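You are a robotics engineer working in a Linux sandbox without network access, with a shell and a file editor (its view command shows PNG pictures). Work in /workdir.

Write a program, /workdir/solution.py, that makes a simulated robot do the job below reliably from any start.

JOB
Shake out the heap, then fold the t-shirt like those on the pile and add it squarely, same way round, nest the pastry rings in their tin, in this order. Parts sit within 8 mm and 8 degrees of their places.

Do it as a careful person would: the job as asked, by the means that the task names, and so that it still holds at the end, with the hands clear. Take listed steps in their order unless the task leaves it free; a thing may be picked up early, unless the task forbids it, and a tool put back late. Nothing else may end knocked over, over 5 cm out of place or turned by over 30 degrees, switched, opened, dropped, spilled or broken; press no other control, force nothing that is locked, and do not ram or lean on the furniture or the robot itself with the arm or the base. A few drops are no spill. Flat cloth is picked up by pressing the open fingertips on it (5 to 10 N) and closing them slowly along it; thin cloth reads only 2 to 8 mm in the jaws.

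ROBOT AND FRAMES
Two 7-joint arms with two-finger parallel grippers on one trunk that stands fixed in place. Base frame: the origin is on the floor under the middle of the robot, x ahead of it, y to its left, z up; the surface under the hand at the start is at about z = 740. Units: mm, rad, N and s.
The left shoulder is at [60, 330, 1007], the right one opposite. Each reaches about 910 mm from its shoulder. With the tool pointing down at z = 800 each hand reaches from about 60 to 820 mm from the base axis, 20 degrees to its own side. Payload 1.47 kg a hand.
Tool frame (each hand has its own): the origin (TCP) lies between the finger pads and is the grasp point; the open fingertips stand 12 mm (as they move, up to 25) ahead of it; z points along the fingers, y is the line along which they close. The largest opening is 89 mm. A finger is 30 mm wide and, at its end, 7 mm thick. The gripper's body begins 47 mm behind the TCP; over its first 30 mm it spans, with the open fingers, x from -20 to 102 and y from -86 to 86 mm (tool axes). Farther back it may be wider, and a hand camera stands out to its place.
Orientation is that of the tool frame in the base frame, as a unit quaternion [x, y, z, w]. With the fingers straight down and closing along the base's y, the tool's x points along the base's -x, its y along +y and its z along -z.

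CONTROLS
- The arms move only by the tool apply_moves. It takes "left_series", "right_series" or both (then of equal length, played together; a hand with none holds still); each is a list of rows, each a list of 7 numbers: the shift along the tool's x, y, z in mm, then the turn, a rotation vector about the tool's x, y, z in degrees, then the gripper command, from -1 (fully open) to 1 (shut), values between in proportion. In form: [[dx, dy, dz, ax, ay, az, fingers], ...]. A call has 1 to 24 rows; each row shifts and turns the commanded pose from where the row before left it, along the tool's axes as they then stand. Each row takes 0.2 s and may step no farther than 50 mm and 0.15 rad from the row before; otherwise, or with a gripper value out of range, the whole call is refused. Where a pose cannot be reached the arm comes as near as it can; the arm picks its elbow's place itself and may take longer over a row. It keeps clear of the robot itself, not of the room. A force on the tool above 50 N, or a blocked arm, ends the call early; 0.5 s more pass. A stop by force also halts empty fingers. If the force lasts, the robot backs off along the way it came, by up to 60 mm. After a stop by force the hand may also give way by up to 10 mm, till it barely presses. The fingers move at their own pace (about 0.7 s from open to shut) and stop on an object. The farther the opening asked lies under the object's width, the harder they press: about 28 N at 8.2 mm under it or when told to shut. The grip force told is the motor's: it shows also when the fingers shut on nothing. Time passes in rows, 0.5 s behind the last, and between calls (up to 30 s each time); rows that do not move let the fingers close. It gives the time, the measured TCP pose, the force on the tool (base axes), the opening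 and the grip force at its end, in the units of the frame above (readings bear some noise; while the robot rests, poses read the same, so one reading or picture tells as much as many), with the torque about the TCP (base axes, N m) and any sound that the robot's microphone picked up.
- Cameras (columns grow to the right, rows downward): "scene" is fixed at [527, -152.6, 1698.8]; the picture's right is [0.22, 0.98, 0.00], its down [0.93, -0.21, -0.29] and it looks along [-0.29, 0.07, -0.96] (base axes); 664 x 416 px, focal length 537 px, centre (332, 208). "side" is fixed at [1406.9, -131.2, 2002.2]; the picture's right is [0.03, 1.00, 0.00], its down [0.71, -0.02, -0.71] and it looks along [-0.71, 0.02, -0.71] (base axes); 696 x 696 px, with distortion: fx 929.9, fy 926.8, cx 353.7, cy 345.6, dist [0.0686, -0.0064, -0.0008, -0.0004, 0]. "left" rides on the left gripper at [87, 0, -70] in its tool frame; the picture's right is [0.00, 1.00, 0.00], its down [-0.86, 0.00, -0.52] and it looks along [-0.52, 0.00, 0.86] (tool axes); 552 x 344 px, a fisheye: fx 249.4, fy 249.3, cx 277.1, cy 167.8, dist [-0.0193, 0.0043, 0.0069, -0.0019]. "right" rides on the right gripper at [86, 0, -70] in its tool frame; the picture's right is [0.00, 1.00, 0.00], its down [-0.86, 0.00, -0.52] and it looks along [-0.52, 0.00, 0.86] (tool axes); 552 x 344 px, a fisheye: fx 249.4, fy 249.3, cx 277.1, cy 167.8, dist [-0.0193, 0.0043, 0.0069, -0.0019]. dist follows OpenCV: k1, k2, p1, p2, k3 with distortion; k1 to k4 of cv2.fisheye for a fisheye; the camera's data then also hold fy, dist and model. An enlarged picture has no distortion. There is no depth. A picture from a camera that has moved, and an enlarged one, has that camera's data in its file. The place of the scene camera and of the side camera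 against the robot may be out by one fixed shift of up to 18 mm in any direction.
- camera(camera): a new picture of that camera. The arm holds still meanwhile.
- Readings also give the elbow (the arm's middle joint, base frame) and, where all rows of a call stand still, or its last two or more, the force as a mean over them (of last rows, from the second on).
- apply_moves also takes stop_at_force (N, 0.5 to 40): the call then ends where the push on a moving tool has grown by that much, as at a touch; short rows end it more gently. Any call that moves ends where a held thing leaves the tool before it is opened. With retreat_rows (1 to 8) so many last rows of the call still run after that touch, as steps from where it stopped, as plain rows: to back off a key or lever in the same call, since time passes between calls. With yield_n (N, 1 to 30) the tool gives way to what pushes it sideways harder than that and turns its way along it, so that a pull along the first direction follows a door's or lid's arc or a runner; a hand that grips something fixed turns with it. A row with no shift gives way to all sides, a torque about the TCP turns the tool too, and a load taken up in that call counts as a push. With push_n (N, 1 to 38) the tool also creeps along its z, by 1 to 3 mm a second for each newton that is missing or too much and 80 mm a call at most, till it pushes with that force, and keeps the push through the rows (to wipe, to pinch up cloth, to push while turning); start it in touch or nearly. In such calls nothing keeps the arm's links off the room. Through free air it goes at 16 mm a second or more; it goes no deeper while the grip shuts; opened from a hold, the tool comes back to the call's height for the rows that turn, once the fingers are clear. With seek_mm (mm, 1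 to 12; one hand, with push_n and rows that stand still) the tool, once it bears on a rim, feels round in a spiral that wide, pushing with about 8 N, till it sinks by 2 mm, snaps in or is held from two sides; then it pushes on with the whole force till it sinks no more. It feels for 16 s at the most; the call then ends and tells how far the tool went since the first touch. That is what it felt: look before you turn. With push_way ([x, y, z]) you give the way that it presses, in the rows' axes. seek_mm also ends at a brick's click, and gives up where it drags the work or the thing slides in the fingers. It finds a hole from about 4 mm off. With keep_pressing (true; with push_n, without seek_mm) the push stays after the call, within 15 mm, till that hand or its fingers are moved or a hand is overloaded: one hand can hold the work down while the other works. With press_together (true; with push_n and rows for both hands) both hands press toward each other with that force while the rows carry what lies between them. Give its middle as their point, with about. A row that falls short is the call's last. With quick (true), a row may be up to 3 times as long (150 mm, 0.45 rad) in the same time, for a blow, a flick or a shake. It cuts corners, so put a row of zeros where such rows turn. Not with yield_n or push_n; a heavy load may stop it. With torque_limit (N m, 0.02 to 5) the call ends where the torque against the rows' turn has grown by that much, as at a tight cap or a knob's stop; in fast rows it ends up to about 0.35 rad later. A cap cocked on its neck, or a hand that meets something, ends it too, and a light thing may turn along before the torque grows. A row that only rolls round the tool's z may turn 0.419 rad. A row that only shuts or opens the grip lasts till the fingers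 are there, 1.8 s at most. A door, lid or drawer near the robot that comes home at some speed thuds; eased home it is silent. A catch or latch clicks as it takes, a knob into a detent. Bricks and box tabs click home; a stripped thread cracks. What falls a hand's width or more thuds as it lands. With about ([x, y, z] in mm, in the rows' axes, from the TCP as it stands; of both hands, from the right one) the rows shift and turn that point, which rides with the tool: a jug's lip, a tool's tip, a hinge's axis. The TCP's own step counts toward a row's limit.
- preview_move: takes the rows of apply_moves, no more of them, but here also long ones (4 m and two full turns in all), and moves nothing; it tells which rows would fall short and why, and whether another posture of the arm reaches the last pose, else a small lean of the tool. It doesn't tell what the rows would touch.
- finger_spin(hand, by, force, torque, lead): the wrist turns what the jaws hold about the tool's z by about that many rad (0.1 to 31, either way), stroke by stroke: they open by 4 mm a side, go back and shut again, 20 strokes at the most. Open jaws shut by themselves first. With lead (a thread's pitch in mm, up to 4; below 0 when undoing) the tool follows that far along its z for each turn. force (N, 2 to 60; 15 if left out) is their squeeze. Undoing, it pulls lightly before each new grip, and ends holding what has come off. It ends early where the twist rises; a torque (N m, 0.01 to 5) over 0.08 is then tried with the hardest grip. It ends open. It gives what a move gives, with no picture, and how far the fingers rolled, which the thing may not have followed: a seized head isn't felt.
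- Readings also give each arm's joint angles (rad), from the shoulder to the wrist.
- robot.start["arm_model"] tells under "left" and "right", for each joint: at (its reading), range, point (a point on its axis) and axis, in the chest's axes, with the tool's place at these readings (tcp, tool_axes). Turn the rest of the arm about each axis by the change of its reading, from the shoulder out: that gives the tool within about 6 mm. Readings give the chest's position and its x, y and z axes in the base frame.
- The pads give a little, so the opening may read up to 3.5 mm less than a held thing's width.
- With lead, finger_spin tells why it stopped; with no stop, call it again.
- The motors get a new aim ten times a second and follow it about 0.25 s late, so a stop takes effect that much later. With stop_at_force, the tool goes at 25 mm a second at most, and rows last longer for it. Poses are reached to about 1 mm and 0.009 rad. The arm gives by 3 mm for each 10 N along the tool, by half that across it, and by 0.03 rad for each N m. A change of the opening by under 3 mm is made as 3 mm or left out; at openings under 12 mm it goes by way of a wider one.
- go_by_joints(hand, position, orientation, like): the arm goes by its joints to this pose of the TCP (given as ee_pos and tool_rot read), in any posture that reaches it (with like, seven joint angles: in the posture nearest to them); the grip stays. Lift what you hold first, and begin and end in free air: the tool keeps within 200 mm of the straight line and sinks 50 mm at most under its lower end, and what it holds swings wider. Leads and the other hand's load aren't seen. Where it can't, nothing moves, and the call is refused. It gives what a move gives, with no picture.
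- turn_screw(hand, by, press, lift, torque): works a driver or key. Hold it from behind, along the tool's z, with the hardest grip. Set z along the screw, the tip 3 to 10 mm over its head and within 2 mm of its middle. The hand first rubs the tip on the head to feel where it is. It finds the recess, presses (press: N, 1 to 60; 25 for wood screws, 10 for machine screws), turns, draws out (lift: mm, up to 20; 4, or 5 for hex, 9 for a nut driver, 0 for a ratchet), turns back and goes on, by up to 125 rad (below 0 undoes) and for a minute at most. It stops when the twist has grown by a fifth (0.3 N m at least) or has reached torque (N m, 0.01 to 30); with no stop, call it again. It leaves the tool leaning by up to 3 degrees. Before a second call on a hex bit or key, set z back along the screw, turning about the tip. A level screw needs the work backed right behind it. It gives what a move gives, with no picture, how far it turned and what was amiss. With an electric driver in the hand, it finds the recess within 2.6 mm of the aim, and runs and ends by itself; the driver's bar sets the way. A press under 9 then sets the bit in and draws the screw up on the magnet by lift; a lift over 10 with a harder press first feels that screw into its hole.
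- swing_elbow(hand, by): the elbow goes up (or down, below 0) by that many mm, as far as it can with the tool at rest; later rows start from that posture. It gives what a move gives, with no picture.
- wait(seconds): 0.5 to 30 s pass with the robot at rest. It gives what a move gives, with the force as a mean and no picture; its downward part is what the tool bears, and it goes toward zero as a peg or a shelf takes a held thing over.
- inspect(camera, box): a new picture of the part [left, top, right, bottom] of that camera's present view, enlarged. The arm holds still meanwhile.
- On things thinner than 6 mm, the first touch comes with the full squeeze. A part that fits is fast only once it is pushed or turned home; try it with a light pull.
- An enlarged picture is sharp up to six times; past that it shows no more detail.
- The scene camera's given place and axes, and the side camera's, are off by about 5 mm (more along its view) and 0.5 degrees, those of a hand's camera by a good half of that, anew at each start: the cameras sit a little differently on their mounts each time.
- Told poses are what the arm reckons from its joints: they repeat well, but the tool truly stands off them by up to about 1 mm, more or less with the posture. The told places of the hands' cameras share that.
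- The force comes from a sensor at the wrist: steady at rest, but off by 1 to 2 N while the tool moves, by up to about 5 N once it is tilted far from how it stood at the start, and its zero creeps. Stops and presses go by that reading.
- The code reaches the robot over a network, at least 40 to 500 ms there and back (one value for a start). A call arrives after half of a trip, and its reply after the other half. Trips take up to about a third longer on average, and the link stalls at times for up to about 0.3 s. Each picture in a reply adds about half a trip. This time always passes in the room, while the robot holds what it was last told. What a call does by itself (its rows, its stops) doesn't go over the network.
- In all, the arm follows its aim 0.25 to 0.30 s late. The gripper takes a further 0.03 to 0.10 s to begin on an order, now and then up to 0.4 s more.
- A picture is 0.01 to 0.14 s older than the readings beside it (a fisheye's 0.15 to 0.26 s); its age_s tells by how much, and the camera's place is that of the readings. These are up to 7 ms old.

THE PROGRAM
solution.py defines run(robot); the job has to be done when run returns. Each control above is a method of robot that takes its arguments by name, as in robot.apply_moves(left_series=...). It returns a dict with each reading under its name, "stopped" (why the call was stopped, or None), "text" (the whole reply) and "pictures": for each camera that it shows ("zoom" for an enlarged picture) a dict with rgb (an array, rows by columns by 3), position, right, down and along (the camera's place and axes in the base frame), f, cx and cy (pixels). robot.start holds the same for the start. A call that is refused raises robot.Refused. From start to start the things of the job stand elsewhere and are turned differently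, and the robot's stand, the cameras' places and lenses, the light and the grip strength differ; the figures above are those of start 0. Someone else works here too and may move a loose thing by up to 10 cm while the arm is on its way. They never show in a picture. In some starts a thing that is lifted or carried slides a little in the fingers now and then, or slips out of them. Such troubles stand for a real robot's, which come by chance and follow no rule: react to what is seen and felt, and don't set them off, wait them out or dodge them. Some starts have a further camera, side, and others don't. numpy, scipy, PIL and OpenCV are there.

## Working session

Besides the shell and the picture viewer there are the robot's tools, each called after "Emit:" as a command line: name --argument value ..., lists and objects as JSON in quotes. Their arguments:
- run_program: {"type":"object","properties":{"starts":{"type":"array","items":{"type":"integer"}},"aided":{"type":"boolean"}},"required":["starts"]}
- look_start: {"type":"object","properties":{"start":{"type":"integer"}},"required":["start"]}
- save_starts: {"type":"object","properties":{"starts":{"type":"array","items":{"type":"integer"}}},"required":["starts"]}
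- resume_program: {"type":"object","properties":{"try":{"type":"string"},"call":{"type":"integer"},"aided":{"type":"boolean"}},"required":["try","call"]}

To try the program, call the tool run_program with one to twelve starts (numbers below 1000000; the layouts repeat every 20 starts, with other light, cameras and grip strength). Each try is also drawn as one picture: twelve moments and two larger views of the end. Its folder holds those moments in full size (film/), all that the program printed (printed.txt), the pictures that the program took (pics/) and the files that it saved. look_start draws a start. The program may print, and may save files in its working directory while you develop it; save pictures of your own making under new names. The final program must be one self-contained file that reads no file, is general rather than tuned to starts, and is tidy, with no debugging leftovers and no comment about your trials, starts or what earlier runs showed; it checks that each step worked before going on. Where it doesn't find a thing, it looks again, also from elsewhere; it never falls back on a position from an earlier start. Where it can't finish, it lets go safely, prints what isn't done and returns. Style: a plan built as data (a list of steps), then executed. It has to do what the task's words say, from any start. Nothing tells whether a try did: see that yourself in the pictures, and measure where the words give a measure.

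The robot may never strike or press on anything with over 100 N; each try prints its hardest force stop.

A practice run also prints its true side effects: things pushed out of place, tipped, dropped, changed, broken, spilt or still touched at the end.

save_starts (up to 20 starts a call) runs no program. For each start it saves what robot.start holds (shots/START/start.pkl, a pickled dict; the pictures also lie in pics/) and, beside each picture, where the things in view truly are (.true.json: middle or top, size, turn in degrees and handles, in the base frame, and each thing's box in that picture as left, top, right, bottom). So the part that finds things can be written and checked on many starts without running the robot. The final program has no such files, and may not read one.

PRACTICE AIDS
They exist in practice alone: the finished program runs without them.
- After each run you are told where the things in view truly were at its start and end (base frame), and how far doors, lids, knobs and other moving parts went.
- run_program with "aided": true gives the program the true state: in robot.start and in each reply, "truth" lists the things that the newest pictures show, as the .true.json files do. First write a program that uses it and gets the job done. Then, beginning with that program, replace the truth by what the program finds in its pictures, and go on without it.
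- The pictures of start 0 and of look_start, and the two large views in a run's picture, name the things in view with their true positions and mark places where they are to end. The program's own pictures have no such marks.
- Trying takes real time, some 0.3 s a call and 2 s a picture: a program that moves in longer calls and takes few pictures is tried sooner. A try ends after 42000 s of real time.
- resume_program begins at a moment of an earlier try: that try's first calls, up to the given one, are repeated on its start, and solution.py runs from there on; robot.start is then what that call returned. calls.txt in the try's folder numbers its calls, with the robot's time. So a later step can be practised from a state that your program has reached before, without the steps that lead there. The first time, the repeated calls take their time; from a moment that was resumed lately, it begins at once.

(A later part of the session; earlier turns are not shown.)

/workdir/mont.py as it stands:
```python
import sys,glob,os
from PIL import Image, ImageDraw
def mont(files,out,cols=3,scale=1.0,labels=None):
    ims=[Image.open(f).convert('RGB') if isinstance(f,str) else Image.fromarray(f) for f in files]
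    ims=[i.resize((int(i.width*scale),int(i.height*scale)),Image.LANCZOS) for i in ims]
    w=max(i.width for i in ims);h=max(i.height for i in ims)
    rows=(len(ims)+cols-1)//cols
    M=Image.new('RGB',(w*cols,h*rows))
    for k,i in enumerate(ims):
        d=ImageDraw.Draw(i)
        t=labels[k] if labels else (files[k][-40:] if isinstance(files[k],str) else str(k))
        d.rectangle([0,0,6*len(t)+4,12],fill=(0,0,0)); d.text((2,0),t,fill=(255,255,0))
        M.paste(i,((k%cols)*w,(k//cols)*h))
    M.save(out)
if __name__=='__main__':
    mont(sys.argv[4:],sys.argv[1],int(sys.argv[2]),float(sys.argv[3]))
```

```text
#8 apply_moves 27s real; t=16.3  
    right [489.9, -332.6, 828.5] [-0.2, 0.0, 0.2] open 88.8 0.1 q [-0.67, 0.12, 0.66, 2.37, -0.11, 0.68, 3.04]
#9 camera 8s real; t=16.3  right
    truth [[552.0, -339.0, 741.0], [494.0, -340.0, 741.0], [451.0, -241.0, 741.0], [541.0, -414.0, 746.0]] neck [400.0, -335.0, 750.0] open 0.19 c [486.0, -335.0, 774.0]
wall 19:50:56

start 3: the program ran to its end; ended at 11 s after 9 calls; force stops 0; side effects: class tee is still touched; picture: runs/003_start3/film.png
truly, at the start (base frame, mm): pink t-shirt middle [486.0, -335.0, 775.0], its own corners (two of the hem, then the upper outer ends) [[552.0, -339.0, 741.0], [494.0, -340.0, 741.0], [451.0, -241.0, 741.0], [541.0, -414.0, 746.0]], the middle of its top edge [400.0, -335.0, 750.0], 19% lying open; ring tin middle [384.0, -54.0, 751.0], turned -116.0 degrees; largest pastry ring middle [428.0, 75.0, 756.0], turned -79.0 degrees; large pastry ring middle [293.0, -50.0, 756.0], turned -78.0 degrees; medium pastry ring middle [262.0, 59.0, 756.0], turned -81.0 degrees; small pastry ring middle [352.0, 136.0, 756.0], turned -77.0 degrees; smallest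 pastry ring middle [360.0, 66.0, 756.0], turned -111.0 degrees; folded pink t-shirt middle [634.0, -9.0, 771.0], turned -89.0 degrees; folded pink t-shirt middle [632.0, -6.0, 750.0], turned -91.0 degrees; espresso cup middle [353.0, -638.0, 764.0], turned 90.0 degrees; white truffle middle [283.0, -615.0, 753.0], turned -90.0 degrees; mini canele middle [355.0, -725.0, 756.0], turned -90.0 degrees; mini tartlet middle [283.0, -688.0, 751.0], turned -90.0 degrees; serving board middle [528.0, -778.0, 747.0], turned -90.0 degrees
truly, at the end (base frame, mm): pink t-shirt middle [486.0, -335.0, 774.0], its own corners (two of the hem, then the upper outer ends) [[552.0, -339.0, 741.0], [494.0, -340.0, 741.0], [451.0, -241.0, 741.0], [541.0, -414.0, 746.0]], the middle of its top edge [400.0, -335.0, 750.0], 19% lying open; ring tin middle [384.0, -54.0, 751.0], turned -116.0 degrees; largest pastry ring middle [428.0, 75.0, 756.0], turned -79.0 degrees; large pastry ring middle [293.0, -50.0, 756.0], turned -78.0 degrees; medium pastry ring middle [262.0, 59.0, 756.0], turned -81.0 degrees; small pastry ring middle [352.0, 136.0, 756.0], turned -77.0 degrees; smallest pastry ring middle [360.0, 66.0, 756.0], turned -111.0 degrees; espresso cup middle [353.0, -638.0, 764.0], turned 90.0 degrees; checked napkin middle [838.0, -331.0, 766.0], its own corners [[832.0, -343.0, 741.0], [761.0, -419.0, 746.0], [949.0, -332.0, 744.0], [888.0, -226.0, 740.0]], 19% lying open; folded pink t-shirt middle [634.0, -9.0, 771.0], turned -89.0 degrees; white truffle middle [283.0, -615.0, 753.0], turned -90.0 degrees; folded pink t-shirt middle [632.0, -6.0, 750.0], turned -91.0 degrees; mini tartlet middle [283.0, -688.0, 751.0], turned -90.0 degrees
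wall 19:49:21
#1 go_by_joints 5s real; t=1.7  
    right [356.6, -400.2, 1270.3] [-0.4, 0.0, -0.4] open 88.8 0.1 q [-0.74, -0.37, 0.32, 1.47, 0.13, 2.02, 2.58]
#2 go_by_joints 23s real; t=8.0  
    left [350.4, 120.0, 1099.5] [0.0, 0.1, 0.0] open 88.8 0.1 q [0.55, -0.4, 0.06, 2.05, 0.02, 1.49, 2.44]
#3 camera 3s real; t=8.0  right
    truth [[552.0, -339.0, 741.0], [494.0, -340.0, 741.0], [451.0, -241.0, 741.0], [541.0, -414.0, 746.0]] neck [400.0, -335.0, 750.0] open 0.19 c [486.0, -335.0, 775.0]
#4 inspect 2s real; t=8.0  right
#5 camera 3s real; t=8.0  left
    truth [[552.0, -339.0, 741.0], [494.0, -340.0, 741.0], [451.0, -241.0, 741.0], [541.0, -414.0, 746.0]] neck [400.0, -335.0, 750.0] open 0.19 c [486.0, -335.0, 775.0]
#6 inspect 2s real; t=8.0  left
#7 apply_moves 4s real; t=9.9  
    right [489.9, -328.4, 900.9] [-0.2, 0.6, 0.0] open 88.8 0.0 q [-0.69, -0.05, 0.69, 2.28, 0.04, 0.91, 2.93]
wall 19:50:03
#8 apply_moves 34s real; t=11.1  
    right [490.2, -330.4, 828.7] [-0.4, 0.0, -0.2] open 88.8 0.1 q [-0.67, 0.12, 0.67, 2.37, -0.11, 0.68, 3.05]
#9 camera 7s real; t=11.1  right
    truth [[552.0, -339.0, 741.0], [494.0, -340.0, 741.0], [451.0, -241.0, 741.0], [541.0, -414.0, 746.0]] neck [400.0, -335.0, 750.0] open 0.19 c [486.0, -335.0, 774.0]
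wall 19:50:44

start 4: the program ran to its end; ended at 15 s after 9 calls; force stops 0; side effects: class tee is still touched; picture: runs/003_start4/film.png
truly, at the start (base frame, mm): pink t-shirt middle [486.0, -335.0, 775.0], its own corners (two of the hem, then the upper outer ends) [[552.0, -339.0, 741.0], [494.0, -340.0, 741.0], [451.0, -241.0, 741.0], [541.0, -413.0, 746.0]], the middle of its top edge [400.0, -335.0, 750.0], 19% lying open; ring tin middle [395.0, -61.0, 751.0], turned -59.0 degrees; largest pastry ring middle [502.0, 72.0, 756.0], turned -84.0 degrees; large pastry ring middle [403.0, 36.0, 756.0], turned -75.0 degrees; medium pastry ring middle [330.0, 40.0, 756.0], turned -106.0 degrees; small pastry ring middle [370.0, 110.0, 756.0], turned -77.0 degrees; smallest pastry ring middle [303.0, 135.0, 756.0], turned -65.0 degrees; folded pink t-shirt middle [680.0, -32.0, 771.0], turned -86.0 degrees; folded pink t-shirt middle [681.0, -27.0, 750.0], turned -88.0 degrees; espresso cup middle [353.0, -638.0, 764.0], turned 90.0 degrees; white truffle middle [283.0, -615.0, 753.0], turned -90.0 degrees; checked napkin middle [838.0, -331.0, 766.0], its own corners [[832.0, -343.0, 741.0], [761.0, -419.0, 746.0], [949.0, -332.0, 744.0], [888.0, -226.0, 740.0]], 19% lying open; mini canele middle [355.0, -725.0, 756.0], turned -90.0 degrees
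truly, at the end (base frame, mm): pink t-shirt middle [486.0, -335.0, 773.0], its own corners (two of the hem, then the upper outer ends) [[552.0, -339.0, 741.0], [494.0, -340.0, 741.0], [451.0, -241.0, 741.0], [541.0, -413.0, 746.0]], the middle of its top edge [400.0, -335.0, 750.0], 19% lying open; ring tin middle [395.0, -61.0, 751.0], turned -59.0 degrees; largest pastry ring middle [502.0, 72.0, 756.0], turned -84.0 degrees; large pastry ring middle [403.0, 36.0, 756.0], turned -75.0 degrees; medium pastry ring middle [330.0, 40.0, 756.0], turned -106.0 degrees; small pastry ring middle [370.0, 110.0, 756.0], turned -77.0 degrees; smallest pastry ring middle [303.0, 135.0, 756.0], turned -65.0 degrees; espresso cup middle [353.0, -638.0, 764.0], turned 90.0 degrees; checked napkin middle [838.0, -331.0, 766.0], its own corners [[832.0, -343.0, 741.0], [761.0, -419.0, 746.0], [949.0, -332.0, 744.0], [888.0, -226.0, 740.0]], 19% lying open; folded pink t-shirt middle [680.0, -32.0, 771.0], turned -86.0 degrees; white truffle middle [283.0, -615.0, 753.0], turned -90.0 degrees; folded pink t-shirt middle [681.0, -27.0, 750.0], turned -88.0 degrees; mini tartlet middle [283.0, -688.0, 751.0], turned -90.0 degrees
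wall 19:48:14
#1 go_by_joints 5s real; t=1.8  
    right [356.2, -400.2, 1270.0] [-0.1, 0.3, -0.2] open 88.8 0.1 q [-0.74, -0.38, 0.32, 1.48, 0.13, 2.01, 2.58]
#2 go_by_joints 20s real; t=8.3  
    left [349.7, 120.0, 1099.7] [-0.2, 0.1, 0.1] open 88.8 0.1 q [0.57, -0.4, 0.04, 2.05, 0.02, 1.49, 2.44]
#3 camera 3s real; t=8.3  right
    truth [[552.0, -339.0, 741.0], [494.0, -340.0, 741.0], [451.0, -241.0, 741.0], [541.0, -413.0, 746.0]] neck [400.0, -335.0, 750.0] open 0.19 c [486.0, -335.0, 775.0]
#4 inspect 3s real; t=8.3  right
#5 camera 3s real; t=8.3  left
    truth [[552.0, -339.0, 741.0], [494.0, -340.0, 741.0], [451.0, -241.0, 741.0], [541.0, -413.0, 746.0]] neck [400.0, -335.0, 750.0] open 0.19 c [486.0, -335.0, 775.0]
#6 inspect 3s real; t=8.3  left
#7 apply_moves 7s real; t=12.6  
    right [489.6, -329.3, 900.4] [-0.1, -0.1, 0.0] open 88.8 0.0 q [-0.69, -0.06, 0.69, 2.3, 0.05, 0.9, 2.93]
wall 19:49:00
#8 apply_moves 29s real; t=13.9  
    right [490.4, -329.2, 830.2] [0.5, -0.1, 0.0] open 88.8 0.2 q [-0.67, 0.12, 0.67, 2.37, -0.11, 0.69, 3.05]
#9 camera 20s real; t=13.9  right
    truth [[552.0, -339.0, 741.0], [494.0, -340.0, 741.0], [451.0, -241.0, 741.0], [541.0, -413.0, 746.0]] neck [400.0, -335.0, 750.0] open 0.19 c [486.0, -335.0, 773.0]
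wall 19:49:49

start 5: the program ran to its end; ended at 12 s after 9 calls; force stops 0; side effects: class tee is still touched; picture: runs/003_start5/film.png
truly, at the start (base frame, mm): pink t-shirt middle [494.0, -325.0, 775.0], its own corners (two of the hem, then the upper outer ends) [[428.0, -321.0, 741.0], [486.0, -320.0, 741.0], [529.0, -419.0, 741.0], [439.0, -247.0, 746.0]], the middle of its top edge [580.0, -325.0, 750.0], 19% lying open; ring tin middle [405.0, -54.0, 751.0], turned -101.0 degrees; largest pastry ring middle [394.0, 68.0, 756.0], turned -108.0 degrees; large pastry ring middle [323.0, -22.0, 756.0], turned -95.0 degrees; medium pastry ring middle [315.0, 64.0, 756.0], turned -54.0 degrees; small pastry ring middle [408.0, 138.0, 756.0], turned -104.0 degrees; smallest pastry ring middle [284.0, 160.0, 756.0], turned -97.0 degrees; espresso cup middle [353.0, -638.0, 764.0], turned 90.0 degrees; white truffle middle [283.0, -615.0, 753.0], turned -90.0 degrees; folded pink t-shirt middle [611.0, -72.0, 771.0], turned -78.0 degrees
truly, at the end (base frame, mm): pink t-shirt middle [494.0, -324.0, 773.0], its own corners (two of the hem, then the upper outer ends) [[428.0, -321.0, 741.0], [486.0, -320.0, 741.0], [529.0, -419.0, 741.0], [439.0, -247.0, 746.0]], the middle of its top edge [580.0, -325.0, 750.0], 19% lying open; ring tin middle [405.0, -54.0, 751.0], turned -101.0 degrees; largest pastry ring middle [394.0, 68.0, 756.0], turned -108.0 degrees; large pastry ring middle [323.0, -22.0, 756.0], turned -95.0 degrees; medium pastry ring middle [315.0, 64.0, 756.0], turned -54.0 degrees; small pastry ring middle [408.0, 138.0, 756.0], turned -104.0 degrees; smallest pastry ring middle [284.0, 160.0, 756.0],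 turned -97.0 degrees; folded pink t-shirt middle [611.0, -72.0, 771.0], turned -78.0 degrees; folded pink t-shirt middle [610.0, -62.0, 750.0], turned -81.0 degrees; espresso cup middle [353.0, -638.0, 764.0], turned 90.0 degrees; checked napkin middle [838.0, -331.0, 766.0], its own corners [[832.0, -343.0, 741.0], [761.0, -419.0, 746.0], [949.0, -332.0, 744.0], [888.0, -226.0, 740.0]], 19% lying open; white truffle middle [283.0, -615.0, 753.0], turned -90.0 degrees; mini tartlet middle [283.0, -688.0, 751.0], turned -90.0 degrees
wall 19:48:13
#1 go_by_joints 4s real; t=1.5  
    right [357.1, -399.8, 1269.7] [0.2, -0.1, -0.1] open 88.8 0.0 q [-0.74, -0.37, 0.33, 1.47, 0.13, 2.02, 2.59]
#2 go_by_joints 18s real; t=7.9  
    left [350.0, 120.2, 1100.3] [0.1, -0.1, 0.2] open 88.8 0.1 q [0.54, -0.4, 0.07, 2.05, 0.02, 1.49, 2.43]
#3 camera 4s real; t=7.9  right
    truth [[428.0, -321.0, 741.0], [486.0, -320.0, 741.0], [529.0, -419.0, 741.0], [439.0, -247.0, 746.0]] neck [580.0, -325.0, 750.0] open 0.19 c [494.0, -325.0, 775.0]
#4 inspect 2s real; t=7.9  right
#5 camera 3s real; t=7.9  left
    truth [[428.0, -321.0, 741.0], [486.0, -320.0, 741.0], [529.0, -419.0, 741.0], [439.0, -247.0, 746.0]] neck [580.0, -325.0, 750.0] open 0.19 c [494.0, -325.0, 775.0]
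#6 inspect 2s real; t=7.9  left
#7 apply_moves 4s real; t=10.3  
    right [491.1, -328.1, 901.8] [-0.1, 0.9, 0.2] open 88.8 0.1 q [-0.69, -0.05, 0.69, 2.28, 0.04, 0.9, 2.94]
wall 19:48:51
#8 apply_moves 23s real; t=11.4  
    right [491.2, -331.3, 828.9] [0.2, 0.1, -0.1] open 88.8 0.1 q [-0.67, 0.12, 0.66, 2.37, -0.12, 0.68, 3.05]
#9 camera 20s real; t=11.4  right
    truth [[428.0, -321.0, 741.0], [486.0, -320.0, 741.0], [529.0, -419.0, 741.0], [439.0, -247.0, 746.0]] neck [580.0, -325.0, 750.0] open 0.19 c [494.0, -324.0, 773.0]
wall 19:49:34

start 6: the program ran to its end; ended at 16 s after 9 calls; force stops 0; side effects: class tee is still touched; picture: runs/003_start6/film.png
truly, at the start (base frame, mm): pink t-shirt middle [494.0, -325.0, 775.0], its own corners (two of the hem, then the upper outer ends) [[428.0, -321.0, 741.0], [486.0, -320.0, 741.0], [528.0, -420.0, 741.0], [439.0, -247.0, 746.0]], the middle of its top edge [580.0, -326.0, 750.0], 19% lying open; ring tin middle [467.0, -33.0, 751.0], turned -69.0 degrees; largest pastry ring middle [388.0, 84.0, 756.0], turned -94.0 degrees; large pastry ring middle [323.0, -40.0, 756.0], turned -82.0 degrees; medium pastry ring middle [298.0, 51.0, 756.0], turned -85.0 degrees; small pastry ring middle [457.0, 87.0, 756.0], turned -118.0 degrees; smallest pastry ring middle [432.0, 165.0, 756.0], turned -107.0 degrees; folded pink t-shirt middle [670.0, -4.0, 771.0], turned -99.0 degrees; folded pink t-shirt middle [668.0, -6.0, 750.0], turned -101.0 degrees
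truly, at the end (base frame, mm): pink t-shirt middle [494.0, -325.0, 773.0], its own corners (two of the hem, then the upper outer ends) [[428.0, -321.0, 741.0], [486.0, -320.0, 741.0], [528.0, -420.0, 741.0], [439.0, -247.0, 746.0]], the middle of its top edge [580.0, -326.0, 750.0], 19% lying open; ring tin middle [467.0, -33.0, 751.0], turned -69.0 degrees; largest pastry ring middle [388.0, 84.0, 756.0], turned -94.0 degrees; large pastry ring middle [323.0, -40.0, 756.0], turned -82.0 degrees; medium pastry ring middle [298.0, 51.0, 756.0], turned -85.0 degrees; small pastry ring middle [457.0, 87.0, 756.0], turned -118.0 degrees; smallest pastry ring middle [432.0, 165.0, 756.0], turned -107.0 degrees; espresso cup middle [353.0, -638.0, 764.0], turned 90.0 degrees; checked napkin middle [838.0, -331.0, 766.0], its own corners [[832.0, -343.0, 741.0], [761.0, -419.0, 746.0], [949.0, -332.0, 744.0], [888.0, -226.0, 740.0]], 19% lying open; white truffle middle [283.0, -615.0, 753.0], turned -90.0 degrees; folded pink t-shirt middle [670.0, -4.0, 771.0], turned -99.0 degrees; folded pink t-shirt middle [668.0, -6.0, 750.0], turned -101.0 degrees; mini tartlet middle [283.0, -688.0, 751.0], turned -90.0 degrees
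wall 19:48:13
#1 go_by_joints 18s real; t=6.4  
    right [356.9, -399.9, 1270.3] [0.1, -0.1, 0.0] open 88.8 0.1 q [-0.73, -0.37, 0.32, 1.47, 0.12, 2.02, 2.58]
#2 go_by_joints 20s real; t=12.8  
    left [350.0, 120.1, 1099.9] [0.0, 0.0, -0.3] open 88.8 0.0 q [0.56, -0.4, 0.06, 2.05, 0.02, 1.49, 2.44]
#3 camera 3s real; t=12.8  right
    truth [[428.0, -321.0, 741.0], [486.0, -320.0, 741.0], [528.0, -420.0, 741.0], [439.0, -247.0, 746.0]] neck [580.0, -326.0, 750.0] open 0.19 c [494.0, -325.0, 775.0]
#4 inspect 2s real; t=12.8  right
#5 camera 3s real; t=12.8  left
    truth [[428.0, -321.0, 741.0], [486.0, -320.0, 741.0], [528.0, -420.0, 741.0], [439.0, -247.0, 746.0]] neck [580.0, -326.0, 750.0] open 0.19 c [494.0, -325.0, 775.0]
#6 inspect 2s real; t=12.8  left
#7 apply_moves 5s real; t=14.8  
    right [488.5, -328.7, 899.5] [0.3, -0.4, 0.2] open 88.8 0.1 q [-0.68, -0.06, 0.68, 2.3, 0.05, 0.9, 2.94]
wall 19:49:06
#8 apply_moves 36s real; t=15.9  
    right [490.5, -329.7, 830.0] [0.2, -0.2, 0.2] open 88.8 0.1 q [-0.66, 0.12, 0.66, 2.37, -0.11, 0.69, 3.05]
#9 camera 6s real; t=15.9  right
    truth [[428.0, -321.0, 741.0], [486.0, -320.0, 741.0], [528.0, -420.0, 741.0], [439.0, -247.0, 746.0]] neck [580.0, -326.0, 750.0] open 0.19 c [494.0, -325.0, 773.0]
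wall 19:49:48

start 7: the program ran to its end; ended at 13 s after 9 calls; force stops 0; side effects: class tee is still touched; picture: runs/003_start7/film.png
truly, at the start (base frame, mm): pink t-shirt middle [494.0, -325.0, 775.0], its own corners (two of the hem, then the upper outer ends) [[428.0, -321.0, 741.0], [486.0, -320.0, 741.0], [529.0, -419.0, 741.0], [439.0, -247.0, 746.0]], the middle of its top edge [580.0, -325.0, 750.0], 19% lying open; ring tin middle [380.0, -33.0, 751.0], turned -98.0 degrees; largest pastry ring middle [390.0, 78.0, 756.0], turned -76.0 degrees; large pastry ring middle [297.0, -23.0, 756.0], turned -88.0 degrees; medium pastry ring middle [302.0, 57.0, 756.0], turned -101.0 degrees; small pastry ring middle [358.0, 169.0, 756.0], turned -87.0 degrees; smallest pastry ring middle [251.0, 137.0, 756.0], turned -101.0 degrees; folded pink t-shirt middle [608.0, -20.0, 771.0], turned -114.0 degrees; folded pink t-shirt middle [606.0, -10.0, 750.0], turned -116.0 degrees; espresso cup middle [353.0, -638.0, 764.0], turned 90.0 degrees; white truffle middle [283.0, -615.0, 753.0], turned -90.0 degrees
truly, at the end (base frame, mm): pink t-shirt middle [494.0, -325.0, 774.0], its own corners (two of the hem, then the upper outer ends) [[428.0, -321.0, 741.0], [486.0, -320.0, 741.0], [529.0, -419.0, 741.0], [439.0, -247.0, 746.0]], the middle of its top edge [580.0, -325.0, 750.0], 19% lying open; ring tin middle [380.0, -33.0, 751.0], turned -98.0 degrees; largest pastry ring middle [390.0, 78.0, 756.0], turned -76.0 degrees; large pastry ring middle [297.0, -23.0, 756.0], turned -88.0 degrees; medium pastry ring middle [302.0, 57.0, 756.0], turned -101.0 degrees; small pastry ring middle [358.0, 169.0, 756.0], turned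 -87.0 degrees; smallest pastry ring middle [251.0, 137.0, 756.0], turned -101.0 degrees; folded pink t-shirt middle [608.0, -20.0, 771.0], turned -114.0 degrees; folded pink t-shirt middle [606.0, -10.0, 750.0], turned -116.0 degrees; espresso cup middle [353.0, -638.0, 764.0], turned 90.0 degrees; checked napkin middle [838.0, -331.0, 766.0], its own corners [[832.0, -343.0, 741.0], [761.0, -419.0, 746.0], [949.0, -332.0, 744.0], [888.0, -226.0, 740.0]], 19% lying open; white truffle middle [283.0, -615.0, 753.0], turned -90.0 degrees; mini tartlet middle [283.0, -688.0, 751.0], turned -90.0 degrees
wall 19:49:18
#1 go_by_joints 6s real; t=1.7  
    right [357.0, -399.8, 1269.7] [-0.2, -0.1, 0.2] open 88.8 0.0 q [-0.75, -0.37, 0.32, 1.47, 0.13, 2.02, 2.58]
#2 go_by_joints 22s real; t=8.4  
    left [350.1, 120.1, 1099.5] [0.1, 0.1, -0.3] open 88.8 0.1 q [0.55, -0.4, 0.06, 2.05, 0.03, 1.49, 2.43]
#3 camera 3s real; t=8.4  right
    truth [[428.0, -321.0, 741.0], [486.0, -320.0, 741.0], [529.0, -419.0, 741.0], [439.0, -247.0, 746.0]] neck [580.0, -325.0, 750.0] open 0.19 c [494.0, -325.0, 775.0]
#4 inspect 3s real; t=8.4  right
#5 camera 3s real; t=8.4  left
    truth [[428.0, -321.0, 741.0], [486.0, -320.0, 741.0], [529.0, -419.0, 741.0], [439.0, -247.0, 746.0]] neck [580.0, -325.0, 750.0] open 0.19 c [494.0, -325.0, 775.0]
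#6 inspect 3s real; t=8.4  left
#7 apply_moves 5s real; t=11.6  
    right [489.6, -331.7, 900.0] [0.2, 0.2, 0.1] open 88.8 0.1 q [-0.7, -0.06, 0.69, 2.29, 0.04, 0.9, 2.93]
wall 19:50:04
#8 apply_moves 24s real; t=12.8  
    right [491.1, -329.4, 830.1] [0.4, 0.2, 0.1] open 88.8 0.0 q [-0.67, 0.12, 0.67, 2.37, -0.12, 0.69, 3.06]
#9 camera 18s real; t=12.8  right
    truth [[428.0, -321.0, 741.0], [486.0, -320.0, 741.0], [529.0, -419.0, 741.0], [439.0, -247.0, 746.0]] neck [580.0, -325.0, 750.0] open 0.19 c [494.0, -325.0, 774.0]
wall 19:50:45

start 8: the program ran to its end; ended at 18 s after 9 calls; force stops 0; side effects: class tee is still touched; picture: runs/003_start8/film.png
truly, at the start (base frame, mm): pink t-shirt middle [494.0, -325.0, 775.0], its own corners (two of the hem, then the upper outer ends) [[428.0, -321.0, 741.0], [486.0, -320.0, 741.0], [528.0, -420.0, 741.0], [439.0, -247.0, 746.0]], the middle of its top edge [580.0, -326.0, 750.0], 19% lying open; ring tin middle [377.0, -17.0, 751.0], turned -83.0 degrees; largest pastry ring middle [374.0, 82.0, 756.0], turned -91.0 degrees; large pastry ring middle [289.0, -41.0, 756.0], turned -75.0 degrees; medium pastry ring middle [280.0, 30.0, 756.0], turned -88.0 degrees; small pastry ring middle [433.0, 150.0, 756.0], turned -99.0 degrees; smallest pastry ring middle [345.0, 170.0, 756.0], turned -83.0 degrees; folded pink t-shirt middle [589.0, -19.0, 771.0], turned -96.0 degrees; folded pink t-shirt middle [587.0, -21.0, 750.0], turned -99.0 degrees
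truly, at the end (base frame, mm): pink t-shirt middle [494.0, -325.0, 773.0], its own corners (two of the hem, then the upper outer ends) [[428.0, -321.0, 741.0], [486.0, -320.0, 741.0], [528.0, -420.0, 741.0], [439.0, -247.0, 746.0]], the middle of its top edge [580.0, -326.0, 750.0], 19% lying open; ring tin middle [377.0, -17.0, 751.0], turned -83.0 degrees; largest pastry ring middle [374.0, 82.0, 756.0], turned -91.0 degrees; large pastry ring middle [289.0, -41.0, 756.0], turned -75.0 degrees; medium pastry ring middle [280.0, 30.0, 756.0], turned -88.0 degrees; small pastry ring middle [433.0, 150.0, 756.0], turned -99.0 degrees; smallest pastry ring middle [345.0, 170.0, 756.0], turned -83.0 degrees; folded pink t-shirt middle [589.0, -19.0, 771.0], turned -96.0 degrees; folded pink t-shirt middle [587.0, -21.0, 750.0], turned -99.0 degrees; espresso cup middle [353.0, -638.0, 764.0], turned 90.0 degrees; checked napkin middle [838.0, -331.0, 766.0], its own corners [[832.0, -343.0, 741.0], [761.0, -419.0, 746.0], [949.0, -332.0, 744.0], [888.0, -226.0, 740.0]], 19% lying open; white truffle middle [283.0, -615.0, 753.0], turned -90.0 degrees; mini tartlet middle [283.0, -688.0, 751.0], turned -90.0 degrees; mini canele middle [355.0, -725.0, 756.0], turned -90.0 degrees
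wall 19:49:22
#1 go_by_joints 22s real; t=6.5  
    right [356.7, -400.3, 1270.4] [0.3, -0.2, 0.1] open 88.7 0.0 q [-0.71, -0.36, 0.31, 1.47, 0.12, 2.02, 2.6]
#2 go_by_joints 21s real; t=13.1  
    left [350.1, 120.0, 1099.9] [0.3, -0.1, -0.1] open 88.7 0.1 q [0.56, -0.4, 0.05, 2.05, 0.02, 1.49, 2.44]
#3 camera 4s real; t=13.1  right
    truth [[428.0, -321.0, 741.0], [486.0, -320.0, 741.0], [528.0, -420.0, 741.0], [439.0, -247.0, 746.0]] neck [580.0, -326.0, 750.0] open 0.19 c [494.0, -325.0, 775.0]
#4 inspect 3s real; t=13.1  right
#5 camera 4s real; t=13.1  left
    truth [[428.0, -321.0, 741.0], [486.0, -320.0, 741.0], [528.0, -420.0, 741.0], [439.0, -247.0, 746.0]] neck [580.0, -326.0, 750.0] open 0.19 c [494.0, -325.0, 775.0]
#6 inspect 3s real; t=13.1  left
#7 apply_moves 5s real; t=16.2  
    right [489.6, -328.7, 899.3] [0.4, -0.6, -0.1] open 88.7 0.0 q [-0.69, -0.06, 0.69, 2.3, 0.05, 0.89, 2.93]
wall 19:50:23
#8 apply_moves 33s real; t=17.6  
    right [490.1, -330.0, 830.1] [0.2, -0.5, 0.2] open 88.7 0.0 q [-0.67, 0.11, 0.67, 2.37, -0.11, 0.69, 3.04]
#9 camera 17s real; t=17.6  right
    truth [[428.0, -321.0, 741.0], [486.0, -320.0, 741.0], [528.0, -420.0, 741.0], [439.0, -247.0, 746.0]] neck [580.0, -326.0, 750.0] open 0.19 c [494.0, -325.0, 773.0]
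wall 19:51:13

start 9: the program ran to its end; ended at 18 s after 9 calls; force stops 0; side effects: class tee is still touched; picture: runs/003_start9/film.png
truly, at the start (base frame, mm): pink t-shirt middle [494.0, -325.0, 775.0], its own corners (two of the hem, then the upper outer ends) [[428.0, -321.0, 741.0], [486.0, -320.0, 741.0], [528.0, -420.0, 741.0], [439.0, -247.0, 746.0]], the middle of its top edge [580.0, -326.0, 750.0], 19% lying open; ring tin middle [406.0, -55.0, 751.0], turned -115.0 degrees; largest pastry ring middle [486.0, 119.0, 756.0], turned -67.0 degrees; large pastry ring middle [310.0, -75.0, 756.0], turned -91.0 degrees; medium pastry ring middle [307.0, 16.0, 756.0], turned -82.0 degrees; small pastry ring middle [382.0, 51.0, 756.0], turned -100.0 degrees; smallest pastry ring middle [303.0, 138.0, 756.0], turned -63.0 degrees; espresso cup middle [353.0, -638.0, 764.0], turned 90.0 degrees; white truffle middle [283.0, -615.0, 753.0], turned -90.0 degrees; folded pink t-shirt middle [675.0, -4.0, 771.0], turned -92.0 degrees; checked napkin middle [838.0, -331.0, 766.0], its own corners [[832.0, -343.0, 741.0], [761.0, -419.0, 746.0], [949.0, -332.0, 744.0], [888.0, -226.0, 740.0]], 19% lying open
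truly, at the end (base frame, mm): pink t-shirt middle [494.0, -325.0, 774.0], its own corners (two of the hem, then the upper outer ends) [[428.0, -321.0, 741.0], [486.0, -320.0, 741.0], [528.0, -420.0, 741.0], [439.0, -247.0, 746.0]], the middle of its top edge [580.0, -326.0, 750.0], 19% lying open; ring tin middle [406.0, -55.0, 751.0], turned -115.0 degrees; largest pastry ring middle [486.0, 119.0, 756.0], turned -67.0 degrees; large pastry ring middle [310.0, -75.0, 756.0], turned -91.0 degrees; medium pastry ring middle [307.0, 16.0, 756.0], turned -82.0 degrees; small pastry ring middle [382.0, 51.0, 756.0], turned -100.0 degrees; smallest pastry ring middle [303.0, 138.0, 756.0], turned -63.0 degrees; espresso cup middle [353.0, -638.0, 764.0], turned 90.0 degrees; checked napkin middle [838.0, -331.0, 766.0], its own corners [[832.0, -343.0, 741.0], [761.0, -419.0, 746.0], [949.0, -332.0, 744.0], [888.0, -226.0, 740.0]], 19% lying open; white truffle middle [283.0, -615.0, 753.0], turned -90.0 degrees; folded pink t-shirt middle [675.0, -4.0, 771.0], turned -92.0 degrees; folded pink t-shirt middle [674.0, -3.0, 750.0], turned -94.0 degrees; mini tartlet middle [283.0, -688.0, 751.0], turned -90.0 degrees
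wall 19:48:15
#1 go_by_joints 21s real; t=6.8  
    right [356.7, -400.4, 1269.8] [-0.2, 0.1, -0.2] open 88.8 0.0 q [-0.73, -0.37, 0.32, 1.47, 0.12, 2.02, 2.59]
#2 go_by_joints 23s real; t=13.2  
    left [350.0, 120.1, 1100.2] [0.5, -0.3, 0.7] open 88.8 0.1 q [0.56, -0.4, 0.05, 2.05, 0.02, 1.49, 2.44]
#3 camera 4s real; t=13.2  right
    truth [[428.0, -321.0, 741.0], [486.0, -320.0, 741.0], [528.0, -420.0, 741.0], [439.0, -247.0, 746.0]] neck [580.0, -326.0, 750.0] open 0.19 c [494.0, -325.0, 775.0]
#4 inspect 3s real; t=13.2  right
#5 camera 3s real; t=13.2  left
    truth [[428.0, -321.0, 741.0], [486.0, -320.0, 741.0], [528.0, -420.0, 741.0], [439.0, -247.0, 746.0]] neck [580.0, -326.0, 750.0] open 0.19 c [494.0, -325.0, 775.0]
#6 inspect 3s real; t=13.2  left
#7 apply_moves 6s real; t=16.2  
    right [489.4, -328.9, 899.4] [0.0, -0.2, 0.0] open 88.8 0.1 q [-0.68, -0.06, 0.68, 2.3, 0.04, 0.9, 2.94]
wall 19:49:17
#8 apply_moves 33s real; t=17.5  
    right [490.3, -329.5, 830.4] [-0.2, 0.2, 0.0] open 88.8 0.2 q [-0.66, 0.11, 0.66, 2.37, -0.11, 0.69, 3.05]
#9 camera 11s real; t=17.5  right
    truth [[428.0, -321.0, 741.0], [486.0, -320.0, 741.0], [528.0, -420.0, 741.0], [439.0, -247.0, 746.0]] neck [580.0, -326.0, 750.0] open 0.19 c [494.0, -325.0, 774.0]
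wall 19:50:01

start 10: the program ran to its end; ended at 16 s after 9 calls; force stops 0; side effects: class tee is still touched; picture: runs/003_start10/film.png
truly, at the start (base frame, mm): pink t-shirt middle [494.0, -325.0, 775.0], its own corners (two of the hem, then the upper outer ends) [[428.0, -321.0, 741.0], [486.0, -320.0, 741.0], [528.0, -420.0, 741.0], [439.0, -247.0, 746.0]], the middle of its top edge [580.0, -326.0, 750.0], 19% lying open; ring tin middle [393.0, -26.0, 751.0], turned -69.0 degrees; largest pastry ring middle [399.0, 65.0, 756.0], turned -93.0 degrees; large pastry ring middle [286.0, -22.0, 756.0], turned -81.0 degrees; medium pastry ring middle [294.0, 86.0, 756.0], turned -95.0 degrees; small pastry ring middle [390.0, 162.0, 756.0], turned -97.0 degrees; smallest pastry ring middle [301.0, 144.0, 756.0], turned -118.0 degrees; folded pink t-shirt middle [627.0, 59.0, 771.0], turned -90.0 degrees; folded pink t-shirt middle [625.0, 62.0, 750.0], turned -92.0 degrees
truly, at the end (base frame, mm): pink t-shirt middle [494.0, -325.0, 774.0], its own corners (two of the hem, then the upper outer ends) [[428.0, -321.0, 741.0], [486.0, -320.0, 741.0], [528.0, -420.0, 741.0], [439.0, -247.0, 746.0]], the middle of its top edge [580.0, -326.0, 750.0], 19% lying open; ring tin middle [393.0, -26.0, 751.0], turned -69.0 degrees; largest pastry ring middle [399.0, 65.0, 756.0], turned -93.0 degrees; large pastry ring middle [286.0, -22.0, 756.0], turned -81.0 degrees; medium pastry ring middle [294.0, 86.0, 756.0], turned -95.0 degrees; small pastry ring middle [390.0, 162.0, 756.0], turned -97.0 degrees; smallest pastry ring middle [301.0, 144.0, 756.0], turned -118.0 degrees; espresso cup middle [353.0, -638.0, 764.0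], turned 90.0 degrees; checked napkin middle [838.0, -331.0, 766.0], its own corners [[832.0, -343.0, 741.0], [761.0, -419.0, 746.0], [949.0, -332.0, 744.0], [888.0, -226.0, 740.0]], 19% lying open; white truffle middle [283.0, -615.0, 753.0], turned -90.0 degrees; folded pink t-shirt middle [627.0, 59.0, 771.0], turned -90.0 degrees; mini tartlet middle [283.0, -688.0, 751.0], turned -90.0 degrees; folded pink t-shirt middle [625.0, 62.0, 750.0], turned -92.0 degrees; mini canele middle [355.0, -725.0, 756.0], turned -90.0 degrees
wall 19:49:23
#1 go_by_joints 24s real; t=6.4  
    right [357.0, -400.4, 1269.9] [0.0, -0.4, -0.1] open 88.8 0.1 q [-0.74, -0.36, 0.32, 1.46, 0.12, 2.02, 2.59]
#2 go_by_joints 21s real; t=12.9  
    left [349.8, 120.0, 1100.1] [-0.5, -0.3, 0.0] open 88.8 0.2 q [0.55, -0.4, 0.06, 2.05, 0.02, 1.49, 2.44]
#3 camera 3s real; t=12.9  right
    truth [[428.0, -321.0, 741.0], [486.0, -320.0, 741.0], [528.0, -420.0, 741.0], [439.0, -247.0, 746.0]] neck [580.0, -326.0, 750.0] open 0.19 c [494.0, -325.0, 775.0]
#4 inspect 2s real; t=12.9  right
#5 camera 3s real; t=12.9  left
    truth [[428.0, -321.0, 741.0], [486.0, -320.0, 741.0], [528.0, -420.0, 741.0], [439.0, -247.0, 746.0]] neck [580.0, -326.0, 750.0] open 0.19 c [494.0, -325.0, 775.0]
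#6 inspect 2s real; t=12.9  left
#7 apply_moves 5s real; t=14.6  
    right [490.5, -329.6, 899.8] [-0.1, -0.5, -0.5] open 88.8 0.1 q [-0.68, -0.05, 0.67, 2.29, 0.05, 0.9, 2.93]
wall 19:50:22
#8 apply_moves 35s real; t=15.8  
    right [491.3, -330.3, 830.0] [-0.3, 0.2, -0.1] open 88.8 0.0 q [-0.66, 0.12, 0.65, 2.37, -0.11, 0.68, 3.05]
#9 camera 6s real; t=15.8  right
    truth [[428.0, -321.0, 741.0], [486.0, -320.0, 741.0], [528.0, -420.0, 741.0], [439.0, -247.0, 746.0]] neck [580.0, -326.0, 750.0] open 0.19 c [494.0, -325.0, 774.0]
wall 19:51:02

start 11: the program ran to its end; ended at 12 s after 9 calls; force stops 0; side effects: class tee is still touched; picture: runs/003_start11/film.png
truly, at the start (base frame, mm): pink t-shirt middle [494.0, -325.0, 775.0], its own corners (two of the hem, then the upper outer ends) [[428.0, -321.0, 741.0], [486.0, -320.0, 741.0], [528.0, -420.0, 741.0], [439.0, -247.0, 746.0]], the middle of its top edge [580.0, -326.0, 750.0], 19% lying open; ring tin middle [427.0, -69.0, 751.0], turned -86.0 degrees; largest pastry ring middle [394.0, 66.0, 756.0], turned -117.0 degrees; large pastry ring middle [343.0, -31.0, 756.0], turned -80.0 degrees; medium pastry ring middle [307.0, 86.0, 756.0], turned -80.0 degrees; small pastry ring middle [468.0, 90.0, 756.0], turned -95.0 degrees; smallest pastry ring middle [304.0, 140.0, 756.0], turned -83.0 degrees; folded pink t-shirt middle [644.0, -44.0, 771.0], turned -89.0 degrees; folded pink t-shirt middle [643.0, -41.0, 750.0], turned -91.0 degrees
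truly, at the end (base frame, mm): pink t-shirt middle [494.0, -325.0, 774.0], its own corners (two of the hem, then the upper outer ends) [[428.0, -321.0, 741.0], [486.0, -320.0, 741.0], [528.0, -420.0, 741.0], [439.0, -247.0, 746.0]], the middle of its top edge [580.0, -326.0, 750.0], 19% lying open; ring tin middle [427.0, -69.0, 751.0], turned -86.0 degrees; largest pastry ring middle [394.0, 66.0, 756.0], turned -117.0 degrees; large pastry ring middle [343.0, -31.0, 756.0], turned -80.0 degrees; medium pastry ring middle [307.0, 86.0, 756.0], turned -80.0 degrees; small pastry ring middle [468.0, 90.0, 756.0], turned -95.0 degrees; smallest pastry ring middle [304.0, 140.0, 756.0], turned -83.0 degrees; folded pink t-shirt middle [644.0, -44.0, 771.0], turned -89.0 degrees; folded pink t-shirt middle [643.0, -41.0, 750.0], turned -91.0 degrees; espresso cup middle [353.0, -638.0, 764.0], turned 90.0 degrees; checked napkin middle [838.0, -331.0, 766.0], its own corners [[832.0, -343.0, 741.0], [761.0, -419.0, 746.0], [949.0, -332.0, 744.0], [888.0, -226.0, 740.0]], 19% lying open; white truffle middle [283.0, -615.0, 753.0], turned -90.0 degrees; mini tartlet middle [283.0, -688.0, 751.0], turned -90.0 degrees; mini canele middle [355.0, -725.0, 756.0], turned -90.0 degrees
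wall 19:48:11
#1 go_by_joints 5s real; t=1.6  
    right [356.7, -400.2, 1270.0] [0.1, -0.6, -0.5] open 88.7 0.1 q [-0.74, -0.37, 0.32, 1.47, 0.13, 2.02, 2.58]
#2 go_by_joints 21s real; t=8.1  
    left [350.2, 120.3, 1099.5] [0.1, 0.1, 0.1] open 88.7 0.1 q [0.56, -0.4, 0.05, 2.05, 0.02, 1.49, 2.44]
#3 camera 4s real; t=8.1  right
    truth [[428.0, -321.0, 741.0], [486.0, -320.0, 741.0], [528.0, -420.0, 741.0], [439.0, -247.0, 746.0]] neck [580.0, -326.0, 750.0] open 0.19 c [494.0, -325.0, 775.0]
#4 inspect 2s real; t=8.1  right
#5 camera 3s real; t=8.1  left
    truth [[428.0, -321.0, 741.0], [486.0, -320.0, 741.0], [528.0, -420.0, 741.0], [439.0, -247.0, 746.0]] neck [580.0, -326.0, 750.0] open 0.19 c [494.0, -325.0, 775.0]
#6 inspect 2s real; t=8.1  left
#7 apply_moves 4s real; t=10.4  
    right [488.9, -328.6, 899.7] [0.0, 0.4, 0.1] open 88.7 0.1 q [-0.7, -0.06, 0.69, 2.3, 0.05, 0.9, 2.93]
wall 19:48:51
#8 apply_moves 26s real; t=11.5  
    right [490.6, -331.0, 830.1] [0.1, -0.2, -0.2] open 88.7 0.1 q [-0.68, 0.12, 0.67, 2.37, -0.11, 0.69, 3.04]
#9 camera 7s real; t=11.5  right
    truth [[428.0, -321.0, 741.0], [486.0, -320.0, 741.0], [528.0, -420.0, 741.0], [439.0, -247.0, 746.0]] neck [580.0, -326.0, 750.0] open 0.19 c [494.0, -325.0, 774.0]
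wall 19:49:24
```

```bash
cd /workdir
grep -v truth runs/003_start0/printed.txt | sed -n 10,26p | cut -c1-150; grep '!!' runs/003_start0/printed.txt | cut -c1-250; ls runs/003_start0/pics | grep png | tr '\n' ' '; python3 - <<'E'
import glob
from mont import mont
f=sorted(glob.glob('runs/003_start0/pics/*.png'))[4:]
mont(f[:9],'viz/a.png',3,0.8)
E
```

```text
#7 apply_moves 10s real; t=13.4  
    left [396.8, -65.6, 1049.6] [-0.1, -0.2, -0.2] open 88.7 0.0 q [1.02, -0.28, -0.19, 2.4, 1.24, 0.37, 1.6]
    right [440.1, -230.3, 1299.3] [0.2, 0.3, -0.3] open 88.7 0.0 q [-0.44, -0.48, 0.17, 1.78, 0.83, 1.59, 1.94]
#8 apply_moves 7s real; t=15.2  
    left [439.8, -229.6, 1049.9] [-0.1, -0.2, 0.1] open 88.7 0.1 q [1.07, 0.23, -0.11, 1.86, 1.18, 0.32, 1.8]
#9 apply_moves 6s real; t=17.2  
    right [340.4, -403.7, 1300.5] [0.4, 0.2, 0.2] open 88.7 0.0 q [-0.48, -0.49, -0.35, 1.81, 0.84, 1.95, 1.59]
#10 apply_moves 7s real; t=18.7  
    left [439.7, -229.6, 1421.5] [0.3, -0.8, -0.3] open 88.7 0.1 q [1.12, 0.18, -0.28, 1.18, 0.82, 0.65, 2.37]
    right [338.4, -404.6, 899.6] [0.6, -0.5, -1.1] open 88.7 0.0 q [-0.54, -0.29, -0.36, 2.73, 0.84, 1.25, 0.71]
#11 apply_moves 6s real; t=20.1  
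    right [355.5, -376.5, 859.0] [-0.1, 0.1, -0.3] open 88.7 0.1 q [-0.45, -0.2, -0.3, 2.78, 1.0, 1.11, 0.62]
#12 camera 3s real; t=20.1  right
#13 camera 3s real; t=20.1  side
#14 apply_moves 31s real; t=22.9  
    right [440.2, -230.1, 860.0] [0.2, -0.1, -0.2] open 88.7 0.0 q [-0.11, -0.13, 0.03, 2.73, 1.57, 0.84, 0.69]
#15 apply_moves 40s real; t=24.7  
000_left.png 000_right.png 000_scene.png 000_side.png 004_right.png 005_zoom.png 006_left.png 007_zoom.png 015_right.png 016_side.png 021_left.png 025_side.png 030_right.png 
```

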